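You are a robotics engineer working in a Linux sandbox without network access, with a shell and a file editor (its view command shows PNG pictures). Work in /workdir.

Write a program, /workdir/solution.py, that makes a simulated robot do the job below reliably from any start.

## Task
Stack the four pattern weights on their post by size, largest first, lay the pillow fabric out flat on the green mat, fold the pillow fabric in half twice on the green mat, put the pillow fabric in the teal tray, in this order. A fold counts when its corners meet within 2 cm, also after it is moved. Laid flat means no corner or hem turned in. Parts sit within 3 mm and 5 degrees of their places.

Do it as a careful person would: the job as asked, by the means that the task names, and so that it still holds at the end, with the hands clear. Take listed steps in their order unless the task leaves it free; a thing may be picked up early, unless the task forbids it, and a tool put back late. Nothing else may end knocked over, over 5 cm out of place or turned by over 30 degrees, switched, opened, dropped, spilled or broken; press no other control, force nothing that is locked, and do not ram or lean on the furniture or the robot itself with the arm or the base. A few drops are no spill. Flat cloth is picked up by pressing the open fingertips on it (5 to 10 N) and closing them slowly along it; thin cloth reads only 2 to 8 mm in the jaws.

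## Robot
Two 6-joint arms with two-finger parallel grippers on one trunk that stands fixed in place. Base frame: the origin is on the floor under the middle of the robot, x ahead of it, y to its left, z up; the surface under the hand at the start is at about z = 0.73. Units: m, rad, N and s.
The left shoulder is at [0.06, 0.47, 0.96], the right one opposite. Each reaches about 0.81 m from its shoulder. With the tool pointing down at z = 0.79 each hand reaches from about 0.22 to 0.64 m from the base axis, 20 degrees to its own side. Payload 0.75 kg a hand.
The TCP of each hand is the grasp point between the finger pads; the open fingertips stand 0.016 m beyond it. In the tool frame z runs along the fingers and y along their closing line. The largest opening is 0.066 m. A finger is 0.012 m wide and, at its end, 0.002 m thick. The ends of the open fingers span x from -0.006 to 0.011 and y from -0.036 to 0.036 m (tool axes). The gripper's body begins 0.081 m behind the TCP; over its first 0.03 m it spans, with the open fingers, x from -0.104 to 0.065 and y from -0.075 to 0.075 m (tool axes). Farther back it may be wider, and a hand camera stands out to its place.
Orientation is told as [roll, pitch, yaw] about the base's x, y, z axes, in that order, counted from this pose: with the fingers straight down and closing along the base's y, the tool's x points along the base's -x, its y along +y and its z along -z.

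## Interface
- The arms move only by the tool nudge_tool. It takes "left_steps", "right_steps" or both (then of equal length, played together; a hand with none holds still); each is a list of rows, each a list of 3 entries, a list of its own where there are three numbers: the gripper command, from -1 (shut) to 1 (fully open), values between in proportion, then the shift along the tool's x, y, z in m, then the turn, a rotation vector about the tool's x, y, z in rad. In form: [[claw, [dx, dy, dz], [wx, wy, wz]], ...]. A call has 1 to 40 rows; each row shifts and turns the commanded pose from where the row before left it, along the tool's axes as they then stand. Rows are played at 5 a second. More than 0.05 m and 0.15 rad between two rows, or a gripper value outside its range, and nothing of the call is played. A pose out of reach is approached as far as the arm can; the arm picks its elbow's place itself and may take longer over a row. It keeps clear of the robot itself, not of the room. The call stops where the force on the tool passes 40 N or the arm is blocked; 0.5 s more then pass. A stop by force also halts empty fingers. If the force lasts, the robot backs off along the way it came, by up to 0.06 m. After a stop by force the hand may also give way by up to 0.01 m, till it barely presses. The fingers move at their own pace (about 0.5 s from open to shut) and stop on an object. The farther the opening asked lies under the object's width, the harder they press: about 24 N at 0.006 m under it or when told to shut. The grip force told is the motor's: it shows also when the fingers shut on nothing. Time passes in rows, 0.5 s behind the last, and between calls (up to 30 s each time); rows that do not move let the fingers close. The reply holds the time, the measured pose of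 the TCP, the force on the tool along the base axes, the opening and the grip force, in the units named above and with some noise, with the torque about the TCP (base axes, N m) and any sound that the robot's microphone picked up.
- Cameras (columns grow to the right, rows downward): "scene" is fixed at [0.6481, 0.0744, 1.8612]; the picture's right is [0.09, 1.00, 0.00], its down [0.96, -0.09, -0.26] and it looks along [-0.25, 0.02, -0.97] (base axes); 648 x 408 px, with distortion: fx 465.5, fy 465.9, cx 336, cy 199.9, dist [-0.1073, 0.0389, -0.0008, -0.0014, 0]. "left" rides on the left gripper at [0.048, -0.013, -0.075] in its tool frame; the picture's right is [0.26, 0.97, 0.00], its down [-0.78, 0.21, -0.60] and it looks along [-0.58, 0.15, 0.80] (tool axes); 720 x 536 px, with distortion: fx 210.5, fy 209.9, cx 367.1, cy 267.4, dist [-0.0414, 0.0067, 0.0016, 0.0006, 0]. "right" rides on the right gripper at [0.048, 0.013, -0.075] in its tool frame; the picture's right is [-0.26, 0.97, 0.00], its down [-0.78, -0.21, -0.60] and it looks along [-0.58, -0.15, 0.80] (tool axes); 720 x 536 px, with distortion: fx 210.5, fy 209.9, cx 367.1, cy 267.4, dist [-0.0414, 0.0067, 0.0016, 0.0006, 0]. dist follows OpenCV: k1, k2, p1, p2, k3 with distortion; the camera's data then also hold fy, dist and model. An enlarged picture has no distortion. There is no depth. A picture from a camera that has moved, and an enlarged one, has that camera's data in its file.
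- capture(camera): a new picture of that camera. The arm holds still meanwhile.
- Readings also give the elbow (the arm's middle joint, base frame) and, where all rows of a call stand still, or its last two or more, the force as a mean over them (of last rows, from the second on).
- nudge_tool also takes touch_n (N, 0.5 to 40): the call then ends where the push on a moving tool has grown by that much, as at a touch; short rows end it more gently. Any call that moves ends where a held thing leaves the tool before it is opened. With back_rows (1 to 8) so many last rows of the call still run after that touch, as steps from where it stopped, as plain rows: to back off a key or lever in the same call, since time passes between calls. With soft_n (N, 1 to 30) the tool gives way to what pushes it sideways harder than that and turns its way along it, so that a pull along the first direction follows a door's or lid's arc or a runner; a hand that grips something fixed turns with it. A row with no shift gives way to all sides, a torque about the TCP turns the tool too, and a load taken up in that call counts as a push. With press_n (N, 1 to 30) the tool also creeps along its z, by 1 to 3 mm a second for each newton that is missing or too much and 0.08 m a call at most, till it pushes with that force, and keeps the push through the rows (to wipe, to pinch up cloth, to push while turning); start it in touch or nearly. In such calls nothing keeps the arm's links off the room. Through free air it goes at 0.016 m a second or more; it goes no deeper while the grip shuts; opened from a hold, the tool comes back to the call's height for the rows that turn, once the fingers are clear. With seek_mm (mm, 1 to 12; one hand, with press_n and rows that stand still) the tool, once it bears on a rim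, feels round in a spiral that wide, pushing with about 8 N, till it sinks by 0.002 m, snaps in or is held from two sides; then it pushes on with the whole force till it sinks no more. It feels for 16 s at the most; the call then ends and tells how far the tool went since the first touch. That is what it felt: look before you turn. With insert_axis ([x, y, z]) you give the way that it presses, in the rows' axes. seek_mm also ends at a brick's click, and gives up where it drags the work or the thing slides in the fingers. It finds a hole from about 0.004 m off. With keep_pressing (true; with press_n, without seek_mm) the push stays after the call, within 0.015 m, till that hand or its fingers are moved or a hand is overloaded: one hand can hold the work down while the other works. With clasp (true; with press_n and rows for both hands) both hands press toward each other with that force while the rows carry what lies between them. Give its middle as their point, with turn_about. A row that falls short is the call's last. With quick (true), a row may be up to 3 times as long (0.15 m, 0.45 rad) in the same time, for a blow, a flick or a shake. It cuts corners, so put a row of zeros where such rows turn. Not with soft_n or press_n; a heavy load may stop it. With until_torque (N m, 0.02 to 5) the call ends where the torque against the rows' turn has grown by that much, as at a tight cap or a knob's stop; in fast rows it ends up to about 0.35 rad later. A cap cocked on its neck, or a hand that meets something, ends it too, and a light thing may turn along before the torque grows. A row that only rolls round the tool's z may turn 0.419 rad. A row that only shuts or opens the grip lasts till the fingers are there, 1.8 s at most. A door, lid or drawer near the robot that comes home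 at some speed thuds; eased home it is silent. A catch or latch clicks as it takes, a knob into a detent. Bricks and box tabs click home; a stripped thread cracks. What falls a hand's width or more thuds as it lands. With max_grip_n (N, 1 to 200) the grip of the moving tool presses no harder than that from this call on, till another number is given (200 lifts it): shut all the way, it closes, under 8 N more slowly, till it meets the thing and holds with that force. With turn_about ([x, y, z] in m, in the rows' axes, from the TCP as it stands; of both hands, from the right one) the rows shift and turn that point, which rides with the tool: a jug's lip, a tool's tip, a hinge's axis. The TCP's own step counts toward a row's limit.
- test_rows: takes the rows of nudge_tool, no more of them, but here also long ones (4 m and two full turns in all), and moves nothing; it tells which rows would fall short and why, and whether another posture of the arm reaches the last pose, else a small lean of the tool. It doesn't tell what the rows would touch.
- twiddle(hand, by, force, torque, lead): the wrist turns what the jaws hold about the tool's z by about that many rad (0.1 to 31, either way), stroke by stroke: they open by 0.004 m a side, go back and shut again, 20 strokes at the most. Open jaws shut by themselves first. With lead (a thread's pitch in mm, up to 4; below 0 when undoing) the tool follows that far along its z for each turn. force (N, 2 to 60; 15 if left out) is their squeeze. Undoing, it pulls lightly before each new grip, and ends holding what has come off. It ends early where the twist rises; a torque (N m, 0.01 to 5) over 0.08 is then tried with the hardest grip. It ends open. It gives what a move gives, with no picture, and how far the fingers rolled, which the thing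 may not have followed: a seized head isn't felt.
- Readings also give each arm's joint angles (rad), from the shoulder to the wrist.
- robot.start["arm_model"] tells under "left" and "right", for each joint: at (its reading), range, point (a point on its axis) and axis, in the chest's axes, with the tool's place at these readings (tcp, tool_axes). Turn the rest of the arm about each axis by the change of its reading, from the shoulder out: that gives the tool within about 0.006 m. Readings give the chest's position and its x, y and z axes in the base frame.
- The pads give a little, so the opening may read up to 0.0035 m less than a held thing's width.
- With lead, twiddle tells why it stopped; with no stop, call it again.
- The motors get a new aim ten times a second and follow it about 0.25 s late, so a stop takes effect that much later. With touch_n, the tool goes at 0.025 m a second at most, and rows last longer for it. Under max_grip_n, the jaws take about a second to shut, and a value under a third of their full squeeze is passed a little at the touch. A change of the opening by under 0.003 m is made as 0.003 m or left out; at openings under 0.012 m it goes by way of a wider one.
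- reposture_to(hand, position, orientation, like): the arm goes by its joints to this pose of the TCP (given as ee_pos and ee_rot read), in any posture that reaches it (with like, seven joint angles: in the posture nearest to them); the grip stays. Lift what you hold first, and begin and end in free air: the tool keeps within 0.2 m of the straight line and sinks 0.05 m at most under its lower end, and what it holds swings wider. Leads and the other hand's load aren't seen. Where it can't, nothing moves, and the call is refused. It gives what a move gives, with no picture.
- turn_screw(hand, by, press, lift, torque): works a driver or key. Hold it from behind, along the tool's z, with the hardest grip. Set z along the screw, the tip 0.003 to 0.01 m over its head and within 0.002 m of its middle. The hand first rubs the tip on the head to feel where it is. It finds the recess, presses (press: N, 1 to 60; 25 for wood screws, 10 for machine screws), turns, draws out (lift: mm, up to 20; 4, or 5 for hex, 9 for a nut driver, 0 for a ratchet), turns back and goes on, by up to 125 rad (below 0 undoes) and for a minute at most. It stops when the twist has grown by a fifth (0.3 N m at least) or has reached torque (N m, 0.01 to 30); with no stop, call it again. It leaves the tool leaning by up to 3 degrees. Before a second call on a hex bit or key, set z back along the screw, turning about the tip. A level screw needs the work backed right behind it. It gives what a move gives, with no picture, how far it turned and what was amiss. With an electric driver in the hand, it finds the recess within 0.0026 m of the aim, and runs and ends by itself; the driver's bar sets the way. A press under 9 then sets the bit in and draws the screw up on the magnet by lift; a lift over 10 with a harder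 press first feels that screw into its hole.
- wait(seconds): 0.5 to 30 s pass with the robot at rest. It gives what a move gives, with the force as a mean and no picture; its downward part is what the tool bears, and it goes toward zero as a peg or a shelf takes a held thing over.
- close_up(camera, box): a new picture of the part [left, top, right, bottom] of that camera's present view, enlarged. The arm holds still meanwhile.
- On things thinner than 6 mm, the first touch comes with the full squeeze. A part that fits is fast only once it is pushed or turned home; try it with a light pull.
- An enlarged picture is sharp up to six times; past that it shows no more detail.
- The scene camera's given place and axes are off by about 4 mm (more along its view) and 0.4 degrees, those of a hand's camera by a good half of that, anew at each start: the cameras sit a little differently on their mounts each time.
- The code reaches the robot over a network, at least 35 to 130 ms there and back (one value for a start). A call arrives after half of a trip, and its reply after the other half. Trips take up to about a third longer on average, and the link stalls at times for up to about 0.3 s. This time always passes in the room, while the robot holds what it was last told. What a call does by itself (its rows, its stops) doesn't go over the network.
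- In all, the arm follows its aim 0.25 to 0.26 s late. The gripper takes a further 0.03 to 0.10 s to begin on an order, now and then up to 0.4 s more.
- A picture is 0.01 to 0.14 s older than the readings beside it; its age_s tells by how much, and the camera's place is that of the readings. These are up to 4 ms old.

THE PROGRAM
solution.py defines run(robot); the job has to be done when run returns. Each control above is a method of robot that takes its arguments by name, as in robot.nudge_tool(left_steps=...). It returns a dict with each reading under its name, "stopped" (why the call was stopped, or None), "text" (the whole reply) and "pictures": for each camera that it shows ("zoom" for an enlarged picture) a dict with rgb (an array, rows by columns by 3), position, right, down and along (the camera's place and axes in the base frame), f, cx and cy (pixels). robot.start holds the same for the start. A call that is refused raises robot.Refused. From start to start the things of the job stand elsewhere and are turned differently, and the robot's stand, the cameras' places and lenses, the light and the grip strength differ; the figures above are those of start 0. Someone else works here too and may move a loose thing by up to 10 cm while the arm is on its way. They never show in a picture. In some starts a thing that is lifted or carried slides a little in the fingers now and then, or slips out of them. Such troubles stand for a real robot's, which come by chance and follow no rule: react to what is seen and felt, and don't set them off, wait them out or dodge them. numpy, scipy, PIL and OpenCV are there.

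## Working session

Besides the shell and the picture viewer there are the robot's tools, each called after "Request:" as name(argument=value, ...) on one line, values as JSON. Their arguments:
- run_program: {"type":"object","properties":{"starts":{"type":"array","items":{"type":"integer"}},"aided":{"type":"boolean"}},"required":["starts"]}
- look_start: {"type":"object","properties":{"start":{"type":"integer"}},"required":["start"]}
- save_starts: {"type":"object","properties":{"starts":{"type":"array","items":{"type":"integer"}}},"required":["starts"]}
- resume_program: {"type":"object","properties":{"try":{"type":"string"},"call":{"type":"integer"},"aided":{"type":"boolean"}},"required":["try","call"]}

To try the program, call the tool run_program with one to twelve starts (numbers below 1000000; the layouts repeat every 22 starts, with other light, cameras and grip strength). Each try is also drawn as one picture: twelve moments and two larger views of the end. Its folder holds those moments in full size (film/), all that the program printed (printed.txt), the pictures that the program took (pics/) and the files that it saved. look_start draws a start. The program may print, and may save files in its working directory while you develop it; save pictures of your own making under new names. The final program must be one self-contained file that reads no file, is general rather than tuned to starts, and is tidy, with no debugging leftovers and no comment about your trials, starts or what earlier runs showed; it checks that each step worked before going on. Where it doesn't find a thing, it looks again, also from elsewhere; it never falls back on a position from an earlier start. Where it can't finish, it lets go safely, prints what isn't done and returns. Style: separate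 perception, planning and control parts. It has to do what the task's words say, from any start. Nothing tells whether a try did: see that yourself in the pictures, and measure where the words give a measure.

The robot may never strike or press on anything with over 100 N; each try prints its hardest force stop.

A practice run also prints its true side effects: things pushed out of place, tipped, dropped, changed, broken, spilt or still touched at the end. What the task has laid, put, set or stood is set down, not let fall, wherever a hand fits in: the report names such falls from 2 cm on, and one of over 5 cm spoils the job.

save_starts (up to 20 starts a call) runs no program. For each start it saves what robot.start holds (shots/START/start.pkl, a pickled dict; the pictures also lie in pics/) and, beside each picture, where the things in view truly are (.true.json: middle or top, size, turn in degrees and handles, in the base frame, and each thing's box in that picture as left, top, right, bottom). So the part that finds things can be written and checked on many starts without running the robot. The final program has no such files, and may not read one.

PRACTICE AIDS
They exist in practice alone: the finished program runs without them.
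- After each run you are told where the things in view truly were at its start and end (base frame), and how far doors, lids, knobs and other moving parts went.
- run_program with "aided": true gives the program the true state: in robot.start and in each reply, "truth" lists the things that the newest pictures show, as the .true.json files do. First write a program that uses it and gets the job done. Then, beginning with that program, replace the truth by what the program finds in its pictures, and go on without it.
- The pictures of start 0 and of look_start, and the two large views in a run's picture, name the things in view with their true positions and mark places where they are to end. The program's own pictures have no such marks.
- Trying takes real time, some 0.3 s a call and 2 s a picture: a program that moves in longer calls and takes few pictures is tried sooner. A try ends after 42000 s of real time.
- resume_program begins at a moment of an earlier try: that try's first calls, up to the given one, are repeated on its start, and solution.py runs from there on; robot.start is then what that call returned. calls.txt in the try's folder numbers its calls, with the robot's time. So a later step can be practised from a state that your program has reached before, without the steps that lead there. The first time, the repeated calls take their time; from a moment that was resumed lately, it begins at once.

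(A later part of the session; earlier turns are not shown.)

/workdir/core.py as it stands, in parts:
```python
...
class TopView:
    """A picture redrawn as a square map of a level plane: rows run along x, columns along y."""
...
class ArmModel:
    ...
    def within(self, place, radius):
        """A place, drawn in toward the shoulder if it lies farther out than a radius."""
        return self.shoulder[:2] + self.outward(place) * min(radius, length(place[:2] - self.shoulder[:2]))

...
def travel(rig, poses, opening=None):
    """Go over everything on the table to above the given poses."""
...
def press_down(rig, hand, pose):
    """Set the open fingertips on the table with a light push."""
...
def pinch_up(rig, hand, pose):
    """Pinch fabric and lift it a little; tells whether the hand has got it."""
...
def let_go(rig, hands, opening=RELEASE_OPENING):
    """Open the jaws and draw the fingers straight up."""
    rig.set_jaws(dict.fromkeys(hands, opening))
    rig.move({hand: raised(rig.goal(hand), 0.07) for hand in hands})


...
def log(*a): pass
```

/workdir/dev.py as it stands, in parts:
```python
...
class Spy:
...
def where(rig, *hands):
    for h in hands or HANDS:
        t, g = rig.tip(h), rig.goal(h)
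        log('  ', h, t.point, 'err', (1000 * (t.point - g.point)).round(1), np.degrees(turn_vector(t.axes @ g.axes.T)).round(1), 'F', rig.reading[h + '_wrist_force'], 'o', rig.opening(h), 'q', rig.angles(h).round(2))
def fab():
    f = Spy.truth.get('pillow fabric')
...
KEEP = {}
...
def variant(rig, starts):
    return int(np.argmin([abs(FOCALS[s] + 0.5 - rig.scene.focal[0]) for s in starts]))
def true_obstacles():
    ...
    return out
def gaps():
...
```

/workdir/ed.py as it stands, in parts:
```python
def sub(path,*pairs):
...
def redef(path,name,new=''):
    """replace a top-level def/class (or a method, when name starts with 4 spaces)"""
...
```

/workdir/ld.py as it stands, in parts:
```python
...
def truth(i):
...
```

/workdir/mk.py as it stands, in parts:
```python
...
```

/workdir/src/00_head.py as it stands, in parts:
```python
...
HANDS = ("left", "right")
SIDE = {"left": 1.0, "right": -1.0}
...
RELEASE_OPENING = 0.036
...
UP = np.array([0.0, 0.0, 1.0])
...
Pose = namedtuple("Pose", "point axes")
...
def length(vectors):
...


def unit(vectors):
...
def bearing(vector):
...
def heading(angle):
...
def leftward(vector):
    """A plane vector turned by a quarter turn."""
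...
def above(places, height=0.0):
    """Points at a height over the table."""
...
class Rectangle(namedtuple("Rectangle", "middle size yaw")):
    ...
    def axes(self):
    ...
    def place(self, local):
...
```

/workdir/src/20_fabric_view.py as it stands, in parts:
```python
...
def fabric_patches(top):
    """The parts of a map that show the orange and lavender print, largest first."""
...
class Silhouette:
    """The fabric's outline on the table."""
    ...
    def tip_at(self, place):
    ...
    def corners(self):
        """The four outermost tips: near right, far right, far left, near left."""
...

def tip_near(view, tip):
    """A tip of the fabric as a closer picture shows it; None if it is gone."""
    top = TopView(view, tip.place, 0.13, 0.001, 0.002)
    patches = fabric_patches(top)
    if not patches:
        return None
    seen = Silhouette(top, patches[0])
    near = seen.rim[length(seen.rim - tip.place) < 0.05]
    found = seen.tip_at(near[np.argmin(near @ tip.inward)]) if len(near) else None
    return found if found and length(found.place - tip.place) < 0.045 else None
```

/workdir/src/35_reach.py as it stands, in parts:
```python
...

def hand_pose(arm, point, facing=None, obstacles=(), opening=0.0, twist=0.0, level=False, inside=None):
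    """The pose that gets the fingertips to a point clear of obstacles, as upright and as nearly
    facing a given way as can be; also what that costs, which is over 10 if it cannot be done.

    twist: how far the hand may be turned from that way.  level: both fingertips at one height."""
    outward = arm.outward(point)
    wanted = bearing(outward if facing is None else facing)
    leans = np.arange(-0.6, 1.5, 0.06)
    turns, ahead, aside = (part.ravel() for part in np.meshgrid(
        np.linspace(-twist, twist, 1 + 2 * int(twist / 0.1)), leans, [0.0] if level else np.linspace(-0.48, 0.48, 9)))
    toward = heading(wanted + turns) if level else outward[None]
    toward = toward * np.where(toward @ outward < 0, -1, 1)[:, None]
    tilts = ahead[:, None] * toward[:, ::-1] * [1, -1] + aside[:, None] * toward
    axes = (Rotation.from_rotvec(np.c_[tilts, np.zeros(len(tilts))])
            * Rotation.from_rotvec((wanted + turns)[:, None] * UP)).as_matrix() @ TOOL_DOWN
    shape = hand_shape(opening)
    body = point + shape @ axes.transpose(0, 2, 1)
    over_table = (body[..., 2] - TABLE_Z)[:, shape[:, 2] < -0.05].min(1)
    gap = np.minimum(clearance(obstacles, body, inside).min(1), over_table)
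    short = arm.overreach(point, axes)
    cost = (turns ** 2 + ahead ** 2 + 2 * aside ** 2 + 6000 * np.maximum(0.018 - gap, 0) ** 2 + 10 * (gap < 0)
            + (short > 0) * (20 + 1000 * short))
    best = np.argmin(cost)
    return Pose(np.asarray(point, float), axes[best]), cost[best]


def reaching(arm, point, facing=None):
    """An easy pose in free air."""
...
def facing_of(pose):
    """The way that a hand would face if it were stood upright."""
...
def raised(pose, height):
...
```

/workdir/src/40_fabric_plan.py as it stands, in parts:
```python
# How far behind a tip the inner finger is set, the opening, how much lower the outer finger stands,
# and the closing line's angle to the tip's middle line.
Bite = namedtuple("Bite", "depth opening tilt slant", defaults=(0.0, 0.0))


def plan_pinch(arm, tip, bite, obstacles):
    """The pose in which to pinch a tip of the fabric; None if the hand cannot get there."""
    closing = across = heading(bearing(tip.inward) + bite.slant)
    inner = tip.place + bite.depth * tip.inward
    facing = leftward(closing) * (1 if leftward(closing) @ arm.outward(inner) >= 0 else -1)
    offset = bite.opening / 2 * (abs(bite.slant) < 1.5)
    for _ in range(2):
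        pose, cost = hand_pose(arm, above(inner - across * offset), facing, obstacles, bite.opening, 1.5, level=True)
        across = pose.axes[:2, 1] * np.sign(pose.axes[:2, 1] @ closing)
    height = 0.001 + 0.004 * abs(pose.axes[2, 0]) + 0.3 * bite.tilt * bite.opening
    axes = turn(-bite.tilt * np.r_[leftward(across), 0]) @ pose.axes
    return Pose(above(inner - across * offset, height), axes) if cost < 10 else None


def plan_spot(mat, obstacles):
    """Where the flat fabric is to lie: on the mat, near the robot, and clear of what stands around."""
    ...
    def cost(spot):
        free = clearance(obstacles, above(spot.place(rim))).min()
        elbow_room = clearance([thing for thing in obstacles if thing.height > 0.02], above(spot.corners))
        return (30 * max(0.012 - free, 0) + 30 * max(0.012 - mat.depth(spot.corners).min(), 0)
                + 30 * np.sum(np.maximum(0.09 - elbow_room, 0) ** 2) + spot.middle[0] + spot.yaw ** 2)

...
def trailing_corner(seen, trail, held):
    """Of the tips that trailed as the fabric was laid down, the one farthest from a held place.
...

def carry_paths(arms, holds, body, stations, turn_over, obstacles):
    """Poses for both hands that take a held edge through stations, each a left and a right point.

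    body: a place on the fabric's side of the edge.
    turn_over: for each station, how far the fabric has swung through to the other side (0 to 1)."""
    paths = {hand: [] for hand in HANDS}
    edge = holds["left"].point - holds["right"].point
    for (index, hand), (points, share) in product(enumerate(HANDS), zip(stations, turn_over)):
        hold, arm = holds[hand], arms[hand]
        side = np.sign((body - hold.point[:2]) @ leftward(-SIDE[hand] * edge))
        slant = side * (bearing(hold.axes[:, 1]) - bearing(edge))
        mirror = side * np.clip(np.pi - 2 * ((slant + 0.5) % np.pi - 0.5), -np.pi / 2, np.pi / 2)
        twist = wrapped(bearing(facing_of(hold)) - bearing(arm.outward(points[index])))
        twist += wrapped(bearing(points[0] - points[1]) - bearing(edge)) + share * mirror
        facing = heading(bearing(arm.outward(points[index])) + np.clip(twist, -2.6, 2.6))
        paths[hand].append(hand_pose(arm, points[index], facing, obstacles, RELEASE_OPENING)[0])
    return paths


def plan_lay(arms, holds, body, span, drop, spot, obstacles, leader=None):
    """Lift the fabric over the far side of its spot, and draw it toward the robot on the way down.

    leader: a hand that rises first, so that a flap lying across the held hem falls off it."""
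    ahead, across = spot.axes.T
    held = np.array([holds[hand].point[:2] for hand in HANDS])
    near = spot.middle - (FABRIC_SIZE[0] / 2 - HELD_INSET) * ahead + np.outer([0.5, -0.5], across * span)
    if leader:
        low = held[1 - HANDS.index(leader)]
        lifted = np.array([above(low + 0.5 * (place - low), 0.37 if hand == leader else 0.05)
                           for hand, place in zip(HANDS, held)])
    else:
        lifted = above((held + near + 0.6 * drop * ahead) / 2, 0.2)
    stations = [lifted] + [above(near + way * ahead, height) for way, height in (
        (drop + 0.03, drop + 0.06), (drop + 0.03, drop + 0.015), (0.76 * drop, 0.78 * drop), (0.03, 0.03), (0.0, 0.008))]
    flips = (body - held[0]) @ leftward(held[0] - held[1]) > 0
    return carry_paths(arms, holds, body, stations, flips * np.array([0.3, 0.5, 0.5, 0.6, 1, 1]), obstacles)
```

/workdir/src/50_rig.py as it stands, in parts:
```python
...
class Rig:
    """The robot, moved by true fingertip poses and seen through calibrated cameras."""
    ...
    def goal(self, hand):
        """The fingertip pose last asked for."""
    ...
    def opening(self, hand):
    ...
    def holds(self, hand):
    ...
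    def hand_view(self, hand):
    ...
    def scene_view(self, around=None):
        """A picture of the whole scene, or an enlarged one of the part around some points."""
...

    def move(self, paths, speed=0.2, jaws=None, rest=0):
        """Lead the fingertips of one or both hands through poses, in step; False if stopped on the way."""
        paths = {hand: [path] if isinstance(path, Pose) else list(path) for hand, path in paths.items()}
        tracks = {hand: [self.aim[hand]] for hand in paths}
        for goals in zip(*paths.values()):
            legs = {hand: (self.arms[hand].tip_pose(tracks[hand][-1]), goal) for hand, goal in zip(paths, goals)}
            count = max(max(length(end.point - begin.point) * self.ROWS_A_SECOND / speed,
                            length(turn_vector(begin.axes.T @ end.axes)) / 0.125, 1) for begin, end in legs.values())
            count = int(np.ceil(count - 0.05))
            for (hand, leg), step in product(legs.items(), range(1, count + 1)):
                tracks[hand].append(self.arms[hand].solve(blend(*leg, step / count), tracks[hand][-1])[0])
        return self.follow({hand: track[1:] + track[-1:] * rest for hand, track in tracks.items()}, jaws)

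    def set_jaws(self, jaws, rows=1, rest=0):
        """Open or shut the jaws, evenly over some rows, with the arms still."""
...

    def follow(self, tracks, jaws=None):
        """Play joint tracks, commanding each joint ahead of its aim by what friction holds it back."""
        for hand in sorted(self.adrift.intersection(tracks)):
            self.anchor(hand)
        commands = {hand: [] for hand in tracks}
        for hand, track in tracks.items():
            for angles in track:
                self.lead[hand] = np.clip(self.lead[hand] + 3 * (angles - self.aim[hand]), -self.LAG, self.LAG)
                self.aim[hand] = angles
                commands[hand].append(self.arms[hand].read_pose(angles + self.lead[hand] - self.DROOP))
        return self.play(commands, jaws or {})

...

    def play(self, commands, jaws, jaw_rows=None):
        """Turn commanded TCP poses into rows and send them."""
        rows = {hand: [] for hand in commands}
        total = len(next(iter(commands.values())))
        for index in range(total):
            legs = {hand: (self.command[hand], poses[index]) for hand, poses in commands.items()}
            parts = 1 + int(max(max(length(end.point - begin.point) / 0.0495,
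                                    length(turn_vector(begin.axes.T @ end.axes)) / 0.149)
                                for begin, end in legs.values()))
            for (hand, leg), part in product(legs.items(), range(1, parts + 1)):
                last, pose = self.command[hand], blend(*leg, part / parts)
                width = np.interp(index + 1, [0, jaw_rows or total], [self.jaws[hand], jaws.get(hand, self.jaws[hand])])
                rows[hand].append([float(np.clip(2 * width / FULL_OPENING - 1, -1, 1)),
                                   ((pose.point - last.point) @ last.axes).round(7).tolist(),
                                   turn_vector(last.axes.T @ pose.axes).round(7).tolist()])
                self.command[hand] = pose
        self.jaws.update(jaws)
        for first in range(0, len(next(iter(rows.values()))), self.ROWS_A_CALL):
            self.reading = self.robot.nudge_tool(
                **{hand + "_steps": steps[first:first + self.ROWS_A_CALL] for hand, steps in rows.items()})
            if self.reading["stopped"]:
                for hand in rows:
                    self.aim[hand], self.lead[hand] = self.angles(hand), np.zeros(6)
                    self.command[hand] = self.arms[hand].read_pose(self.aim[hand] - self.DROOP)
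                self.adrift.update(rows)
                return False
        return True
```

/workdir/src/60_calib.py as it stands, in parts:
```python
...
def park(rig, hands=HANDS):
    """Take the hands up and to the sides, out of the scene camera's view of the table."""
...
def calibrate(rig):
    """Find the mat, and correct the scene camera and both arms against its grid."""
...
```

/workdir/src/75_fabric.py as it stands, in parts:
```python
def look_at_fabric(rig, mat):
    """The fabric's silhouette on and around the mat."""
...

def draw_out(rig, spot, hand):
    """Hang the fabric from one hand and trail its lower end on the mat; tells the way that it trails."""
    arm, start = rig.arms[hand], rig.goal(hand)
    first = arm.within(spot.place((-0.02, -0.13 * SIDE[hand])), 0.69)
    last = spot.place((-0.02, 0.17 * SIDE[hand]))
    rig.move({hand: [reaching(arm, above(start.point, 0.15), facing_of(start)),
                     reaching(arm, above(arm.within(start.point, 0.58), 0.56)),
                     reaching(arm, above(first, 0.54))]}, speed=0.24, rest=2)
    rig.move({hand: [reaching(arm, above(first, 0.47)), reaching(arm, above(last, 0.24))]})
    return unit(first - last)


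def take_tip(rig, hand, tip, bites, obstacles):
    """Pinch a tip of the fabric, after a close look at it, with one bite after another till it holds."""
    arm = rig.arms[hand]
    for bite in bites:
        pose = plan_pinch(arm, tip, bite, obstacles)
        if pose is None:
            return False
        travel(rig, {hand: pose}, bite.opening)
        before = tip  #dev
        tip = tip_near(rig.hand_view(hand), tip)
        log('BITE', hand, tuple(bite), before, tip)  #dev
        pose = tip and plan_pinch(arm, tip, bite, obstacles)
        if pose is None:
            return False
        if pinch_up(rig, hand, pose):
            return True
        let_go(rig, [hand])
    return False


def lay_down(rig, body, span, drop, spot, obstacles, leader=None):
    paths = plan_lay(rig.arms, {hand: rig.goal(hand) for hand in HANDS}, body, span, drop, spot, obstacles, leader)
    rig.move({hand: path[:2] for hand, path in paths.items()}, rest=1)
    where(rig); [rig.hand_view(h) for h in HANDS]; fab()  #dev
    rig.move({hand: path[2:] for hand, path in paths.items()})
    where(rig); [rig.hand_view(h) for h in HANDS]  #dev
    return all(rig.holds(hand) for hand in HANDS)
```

View /workdir/tmp/a.png

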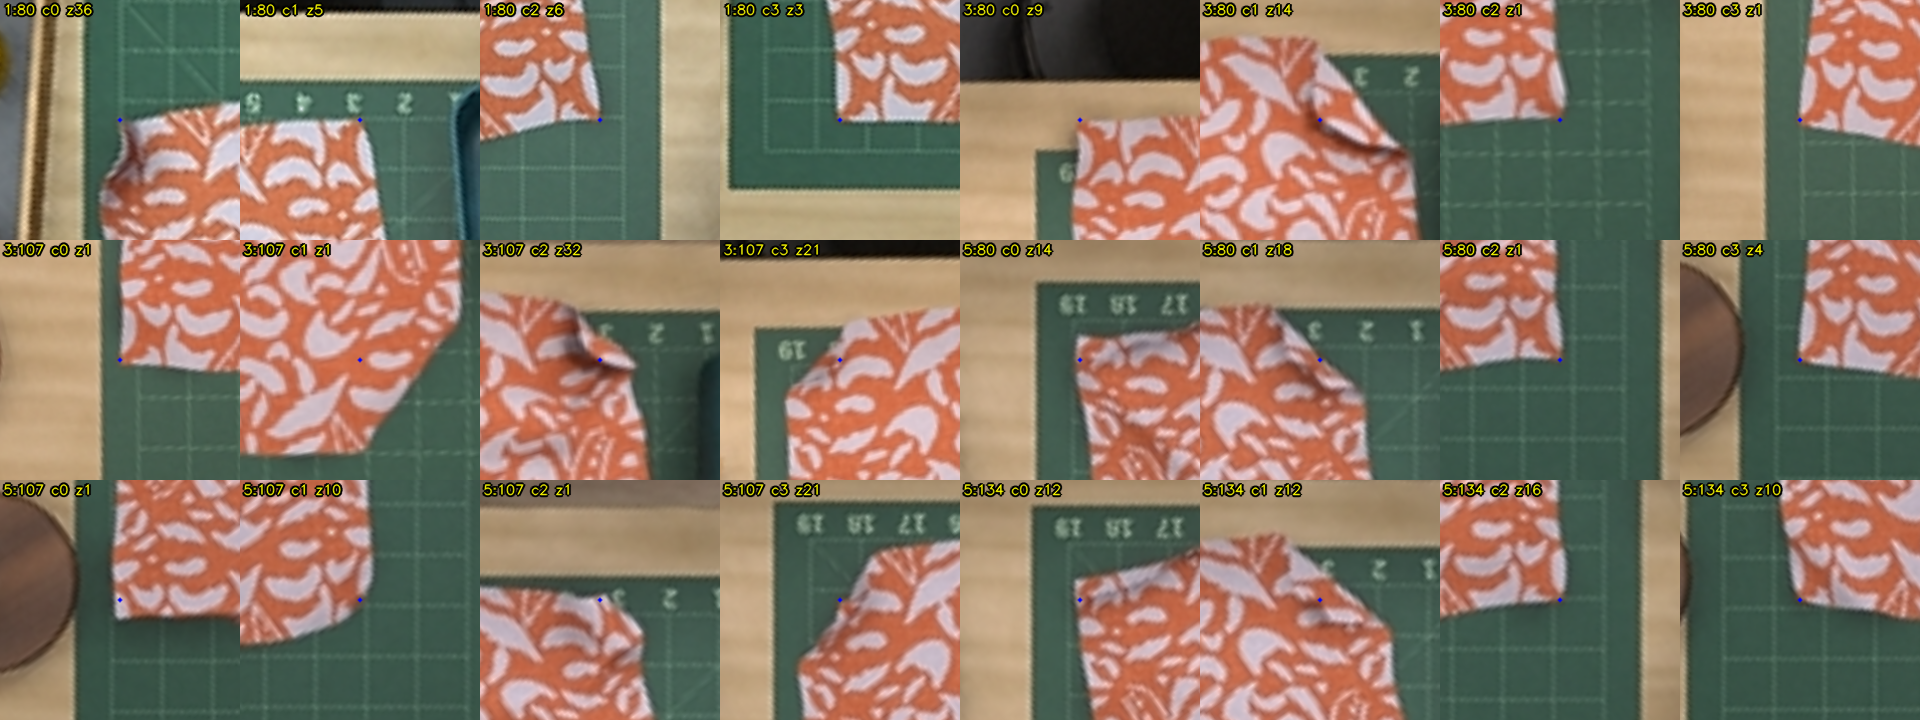

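```bash
cd /workdir; cp -r src tmp/src_014; python - <<'E'
from ed import *
sub('src/35_reach.py',
 'def hand_pose(arm, point, facing=None, obstacles=(), opening=0.0, twist=0.0, level=False, inside=None):',
 'def hand_pose(arm, point, facing=None, obstacles=(), opening=0.0, twist=0.0, level=False, inside=None, lean=(0, 0)):',
 '    twist: how far the hand may be turned from that way.  level: both fingertips at one height."""',
 '    twist: how far the hand may be turned from that way.  level: both fingertips at one height.\n    lean: the way that the fingers had best point, as long as their angle from upright."""',
 '''    cost = (turns ** 2 + ahead ** 2 + 2 * aside ** 2 + 6000 * np.maximum(0.018 - gap, 0) ** 2 + 10 * (gap < 0)
            + (short > 0) * (20 + 1000 * short))''',
 '''    cost = (turns ** 2 + length(tilts + leftward(lean)) ** 2 + 6000 * np.maximum(0.018 - gap, 0) ** 2
            + 10 * (gap < 0) + (short > 0) * (20 + 1000 * short))''')
sub('src/50_rig.py',
 'def move(self, paths, speed=0.2, jaws=None, rest=0):','def move(self, paths, speed=0.2, jaws=None, rest=0, **options):',
 'for hand, track in tracks.items()}, jaws)','for hand, track in tracks.items()}, jaws, **options)',
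 'def follow(self, tracks, jaws=None):','def follow(self, tracks, jaws=None, **options):',
 'return self.play(commands, jaws or {})','return self.play(commands, jaws or {}, **options)',
 'def play(self, commands, jaws, jaw_rows=None):','def play(self, commands, jaws, jaw_rows=None, **options):',
 'for hand, steps in rows.items()})','for hand, steps in rows.items()}, **options)')
redef('src/40_fabric_plan.py','plan_pinch','''
def hold_facing(hand, inward):
    """The way that a hand faces with the finger nearer the other hand set toward `inward`."""
    return SIDE[hand] * leftward(inward)


def plan_pinch(arm, place, facing, opening, obstacles, twist=1.2):
    """The pose in which to pinch the fabric at a place; None if the hand cannot get there."""
    pose, cost = hand_pose(arm, above(place), facing, obstacles, opening, twist, level=True)
    return raised(pose, 0.001 + 0.004 * abs(pose.axes[2, 0])) if cost < 10 else None
''')
sub('src/40_fabric_plan.py','''# How far behind a tip the inner finger is set, the opening, how much lower the outer finger stands,
# and the closing line's angle to the tip's middle line.
Bite = namedtuple("Bite", "depth opening tilt slant", defaults=(0.0, 0.0))''','''# How far behind a tip of the fabric the jaws shut, and how wide they open for it.
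Bite = namedtuple("Bite", "depth opening")''',
'+ spot.middle[0] + spot.yaw ** 2)','+ abs(spot.middle[0] - 0.46) + 3 * spot.yaw ** 2)')
redef('src/40_fabric_plan.py','carry_paths','''
def hold_poses(arms, points, toward_body, obstacles, lean=0.0):
    """Poses for both hands that hold an edge by a left and a right point.

    toward_body: how far the jaws' closing lines are turned from along the edge, away from the robot."""
    along = bearing(points[0] - points[1])
    poses = {}
    for hand, point in zip(HANDS, points):
        inward = -SIDE[hand] * heading(along + SIDE[hand] * toward_body)
        poses[hand] = hand_pose(arms[hand], point, hold_facing(hand, inward), obstacles, RELEASE_OPENING,
                                lean=-SIDE[hand] * lean * heading(along))[0]
    return poses


def in_step(stations):
    """Turn a list of poses for each hand into each hand's list of poses."""
    return {hand: [station[hand] for station in stations] for hand in stations[0]}
''')
redef('src/40_fabric_plan.py','plan_lay','''
def edge_points(spot, ahead, span, height):
    """The left and right end of an edge that is held across a spot, some way ahead of its middle."""
    return above(spot.place([(ahead, span / 2), (ahead, -span / 2)]), height)


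def landing(drop, height):
    """For fabric that hangs down by a drop: how far short of its place and how high the held edge
    goes on the way down, so that the rest trails out behind it."""
    return [(drop + 0.05, drop + 0.04), (drop + 0.05, drop + 0.015), (0.78 * drop, 0.78 * drop), (0.03, 0.02 + height), (0.0, height)]
''')
redef('src/20_fabric_view.py','tip_near','''
def tip_near(view, tip):
    """A tip of the fabric as a closer picture shows it; None if it is gone."""
    top = TopView(view, tip.place, 0.13, 0.001, 0.002)
    patches = fabric_patches(top)
    if not patches:
        return None
    seen = Silhouette(top, patches[0])
    near = seen.rim[length(seen.rim - tip.place) < 0.022]
    return tip._replace(place=near[np.argmin(near @ tip.inward)]) if len(near) else None
''')
redef('src/75_fabric.py','draw_out','''
def draw_out(rig, spot, hand):
    """Hang the fabric from one hand and trail its lower end on the mat."""
    arm, start = rig.arms[hand], rig.goal(hand)
    first = arm.within(spot.place((-0.04, -0.17 * SIDE[hand])), 0.7)
    last = first + (0.0, 0.46 * SIDE[hand])
    rig.move({hand: [reaching(arm, above(start.point, 0.15), facing_of(start)),
                     reaching(arm, above(arm.within(start.point, 0.58), 0.56)),
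                     reaching(arm, above(first, 0.54))]}, speed=0.24, rest=2)
    rig.move({hand: [reaching(arm, above(first, 0.5)), reaching(arm, above((2 * first + last) / 3, 0.41)),
                     reaching(arm, above(last, 0.17), heading(0.0))]})
''')
redef('src/75_fabric.py','take_tip','''
def take_tip(rig, hand, tip, bites, obstacles):
    """Pinch a tip of the fabric, after a close look at it, with one bite after another till it holds."""
    def plan(bite):
        return plan_pinch(rig.arms[hand], tip.place + bite.depth * tip.inward, hold_facing(hand, tip.inward),
                          bite.opening, obstacles)

    for bite in bites:
        pose = plan(bite)
        if pose is None:
            log('NOTE unreachable', hand, tip.place.round(2))  #dev
            return False
        travel(rig, {hand: pose}, bite.opening)
        before = tip  #dev
        tip = tip_near(rig.hand_view(hand), tip)
        log('BITE', hand, tuple(bite), before, tip)  #dev
        pose = tip and plan(bite)
        if pose is None:
            log('NOTE gone', hand)  #dev
            return False
        if pinch_up(rig, hand, pose):
            return True
        let_go(rig, [hand])
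    return False
''')
redef('src/75_fabric.py','lay_down','''
def span_of(rig):
    return float(length(rig.goal("left").point - rig.goal("right").point))


def hang_up(rig, spot, span, height, toward_body, obstacles, leader=None):
    """Lift the fabric with both hands till it hangs free over its spot.

    leader: a hand that rises first, so that a flap lying across the held hem falls off it."""
    held = np.array([rig.goal(hand).point for hand in HANDS])
    end = edge_points(spot, 0.0, span, height)
    if leader:
        rise = np.sqrt(max(span_of(rig) ** 2 - 0.17 ** 2, 0.0))
        halfway = edge_points(spot, 0.0, 0.17, 0.1) + np.outer([hand == leader for hand in HANDS], rise * UP)
    else:
        halfway = above((3 * held + end) / 4, 0.15)
    rig.move(in_step([hold_poses(rig.arms, halfway, toward_body, obstacles, lean=0.6 if leader else 0.2),
                      hold_poses(rig.arms, end, toward_body, obstacles, lean=0.3)]))


def lay_down(rig, spot, end, way, span, drop, height, toward_body, obstacles):
    rig.move(in_step([hold_poses(rig.arms, edge_points(spot, end - way * short, span, level), toward_body, obstacles,
                                 lean=0.3 * level / drop) for short, level in landing(drop, height)]))
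    where(rig); [rig.hand_view(h) for h in HANDS]  #dev
    return all(rig.holds(hand) for hand in HANDS)
''')
E
cat > e10.py <<'E'
Q=np.pi/4
STARTS=[0,1,2,3,4,5,6,7,10,13,16,18]
def held_corners(rig):
    C=np.array(Spy.truth['pillow fabric']['own_corners'])+KEEP['off']
    return ''.join(f"{h[0]}{np.argmin(d)}:{1000*d.min():.0f} " for h in HANDS for d in [length(C-rig.tip(h).point)])
def stretch(rig,spot,v,height,tb,obstacles,limit=0.47):
    s0=span_of(rig)
    pull=lambda: rig.reading['right_wrist_force'][1]-rig.reading['left_wrist_force'][1]
    real=lambda: length(rig.tip('left').point-rig.tip('right').point)
    P={h:rig.goal(h) for h in HANDS}
    at=lambda s:{h:Pose(p,P[h].axes) for h,p in zip(HANDS,edge_points(spot,0,s,height))}
    if v%2:
        free=rig.move(at(limit),speed=0.025,touch_n=5); s=real()
        log('NOTE touch',free,round(s,3),round(pull(),1),rig.opening('left'),rig.opening('right'))
    else:
        out=[]
        for s in np.arange(s0+0.02,limit+0.001,0.0125):
            rig.move(at(s),rest=1); out.append((round(s,3),round(real(),3),round(pull(),1)))
            if len(out)>2 and out[-1][2]-np.median([o[2] for o in out])>14: break
        log('STEPS',np.array(out).tolist()); s=real(); log('NOTE steps',round(s,3))
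    rig.hand_view('left'); fab(); log('NOTE',held_corners(rig))
    return s
def sweep(rig,dirs,opening,dist,rise=0.0):
    rig.set_jaws(dict.fromkeys(dirs,opening))
    P={h:Pose(rig.goal(h).point+np.r_[dist*unit(d),rise],rig.goal(h).axes) for h,d in dirs.items()}
    rig.move({h:[p,raised(p,0.07)] for h,p in P.items()},speed=0.1)
def begin(robot):
    rig=Rig(robot); mat=calibrate(rig); v=variant(rig,STARTS)
    park(rig); rig.scene_view()
    off=np.r_[mat.middle-Spy.truth['green mat']['top'][:2],0]; KEEP['off']=off
    rig.scene_view(above(np.array([[0.25,0.15],[0.8,0.6]])))
    obstacles=true_obstacles(); spot=plan_spot(mat,obstacles); log(spot,'variant',v)
    L=rig.arms['left']; C=fab()+off
    d=unit((C.mean(0)-C[2])[:2])
    for inset in (0.05,0.06,0.08):
        P=hand_pose(L,above(C[2][:2]+inset*d,0.006),d,twist=1.5,level=True)[0]
        travel(rig,{'left':P},0.04); rig.move({'left':P},speed=0.12); rig.set_jaws({'left':0}); where(rig,'left')
        if rig.holds('left'): break
    return rig,mat,v,obstacles,spot
def spread(robot):
    rig,mat,v,obstacles,spot=begin(robot)
    draw_out(rig,spot,'left'); ahead,across=spot.axes.T
    rough=[Bite(0.024,0.05),Bite(0.034,0.056),Bite(0.034,0.056)]
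    seen=look_at_fabric(rig,mat)
    tip=seen.tip_at(seen.rim[np.argmax(length(seen.rim-rig.goal('left').point[:2]))])
    assert take_tip(rig,'right',tip,rough,obstacles)
    leader=None
    for k in range(4):
        hang_up(rig,spot,0.3,0.4,0,obstacles,leader)
        s=stretch(rig,spot,v,0.4,0,obstacles,0.45)
        if s<0.425: break
        lay_down(rig,spot,-0.11,-1,0.41,0.26,0.02,0,obstacles)
        let_go(rig,['left']); park(rig,['left']); seen=look_at_fabric(rig,mat)
        assert take_tip(rig,'left',trailing_corner(seen,ahead,rig.goal('right').point[:2]),rough,obstacles)
        leader='left'
    lay_down(rig,spot,-0.11,-1,s-0.012,0.285,[0.008,0.03][v//2%2],0.4,obstacles)
    sweep(rig,{h:-0.5*ahead+SIDE[h]*across for h in HANDS},0.03,0.035,[0.01,0.0][v//2%2]); park(rig); seen=look_at_fabric(rig,mat); gaps()
    bite=[Bite(0.02,0.052),Bite(0.034,0.048),Bite(0.042,0.05)][v%3]; inset=(bite.depth+bite.opening/2)*0.707
    for way in (1,-1):
        if seen.area<0.09: return
        c=seen.corners()
        for h,tip in zip(HANDS[::-1],c[1:3] if way>0 else c[::3]):
            assert take_tip(rig,h,tip,[bite]+rough[1:],obstacles)
            if h=='right': rig.move({h:Pose(rig.goal(h).point+[0,0.03,0],rig.goal(h).axes)})
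        span=0.44-2*inset
        hang_up(rig,spot,span-0.01,0.36,-way*Q,obstacles)
        lay_down(rig,spot,way*(0.155-inset),way,span,0.315-inset,0.003 if v<6 else 0.012,-way*Q,obstacles)
        if v<6:
            for h in HANDS: press_down(rig,h,Pose(above(rig.goal(h).point,0.002),rig.goal(h).axes))
        rig.set_jaws(dict.fromkeys(HANDS,0.06),rows=5); let_go(rig,HANDS,0.06); park(rig); seen=look_at_fabric(rig,mat); gaps()
    if seen.area<0.125: return
    # fold 1 by the middle
    b=seen.box; ahead,across=b.axes.T
    for h in HANDS:
        P=plan_pinch(rig.arms[h],b.place((0,SIDE[h]*0.2)),-SIDE[h]*across,0.05,obstacles,0.3)
        travel(rig,{h:P},0.05); press_down(rig,h,P); rig.set_jaws({h:0}); log('PINCHED',h,rig.opening(h))
    hang_up(rig,spot,0.4,0.2,-2*Q,obstacles); [rig.hand_view(h) for h in HANDS]; fab()
    lay_down(rig,spot,-0.135,-1,0.4,0.135,0.01,-2*Q,obstacles)
    sweep(rig,dict.fromkeys(HANDS,-spot.axes[:,0]),0.04,0.015); park(rig); seen=look_at_fabric(rig,mat); gaps()
def main(robot): spread(robot)
E
./mk.py e10.py
```

```text
(no output)
```

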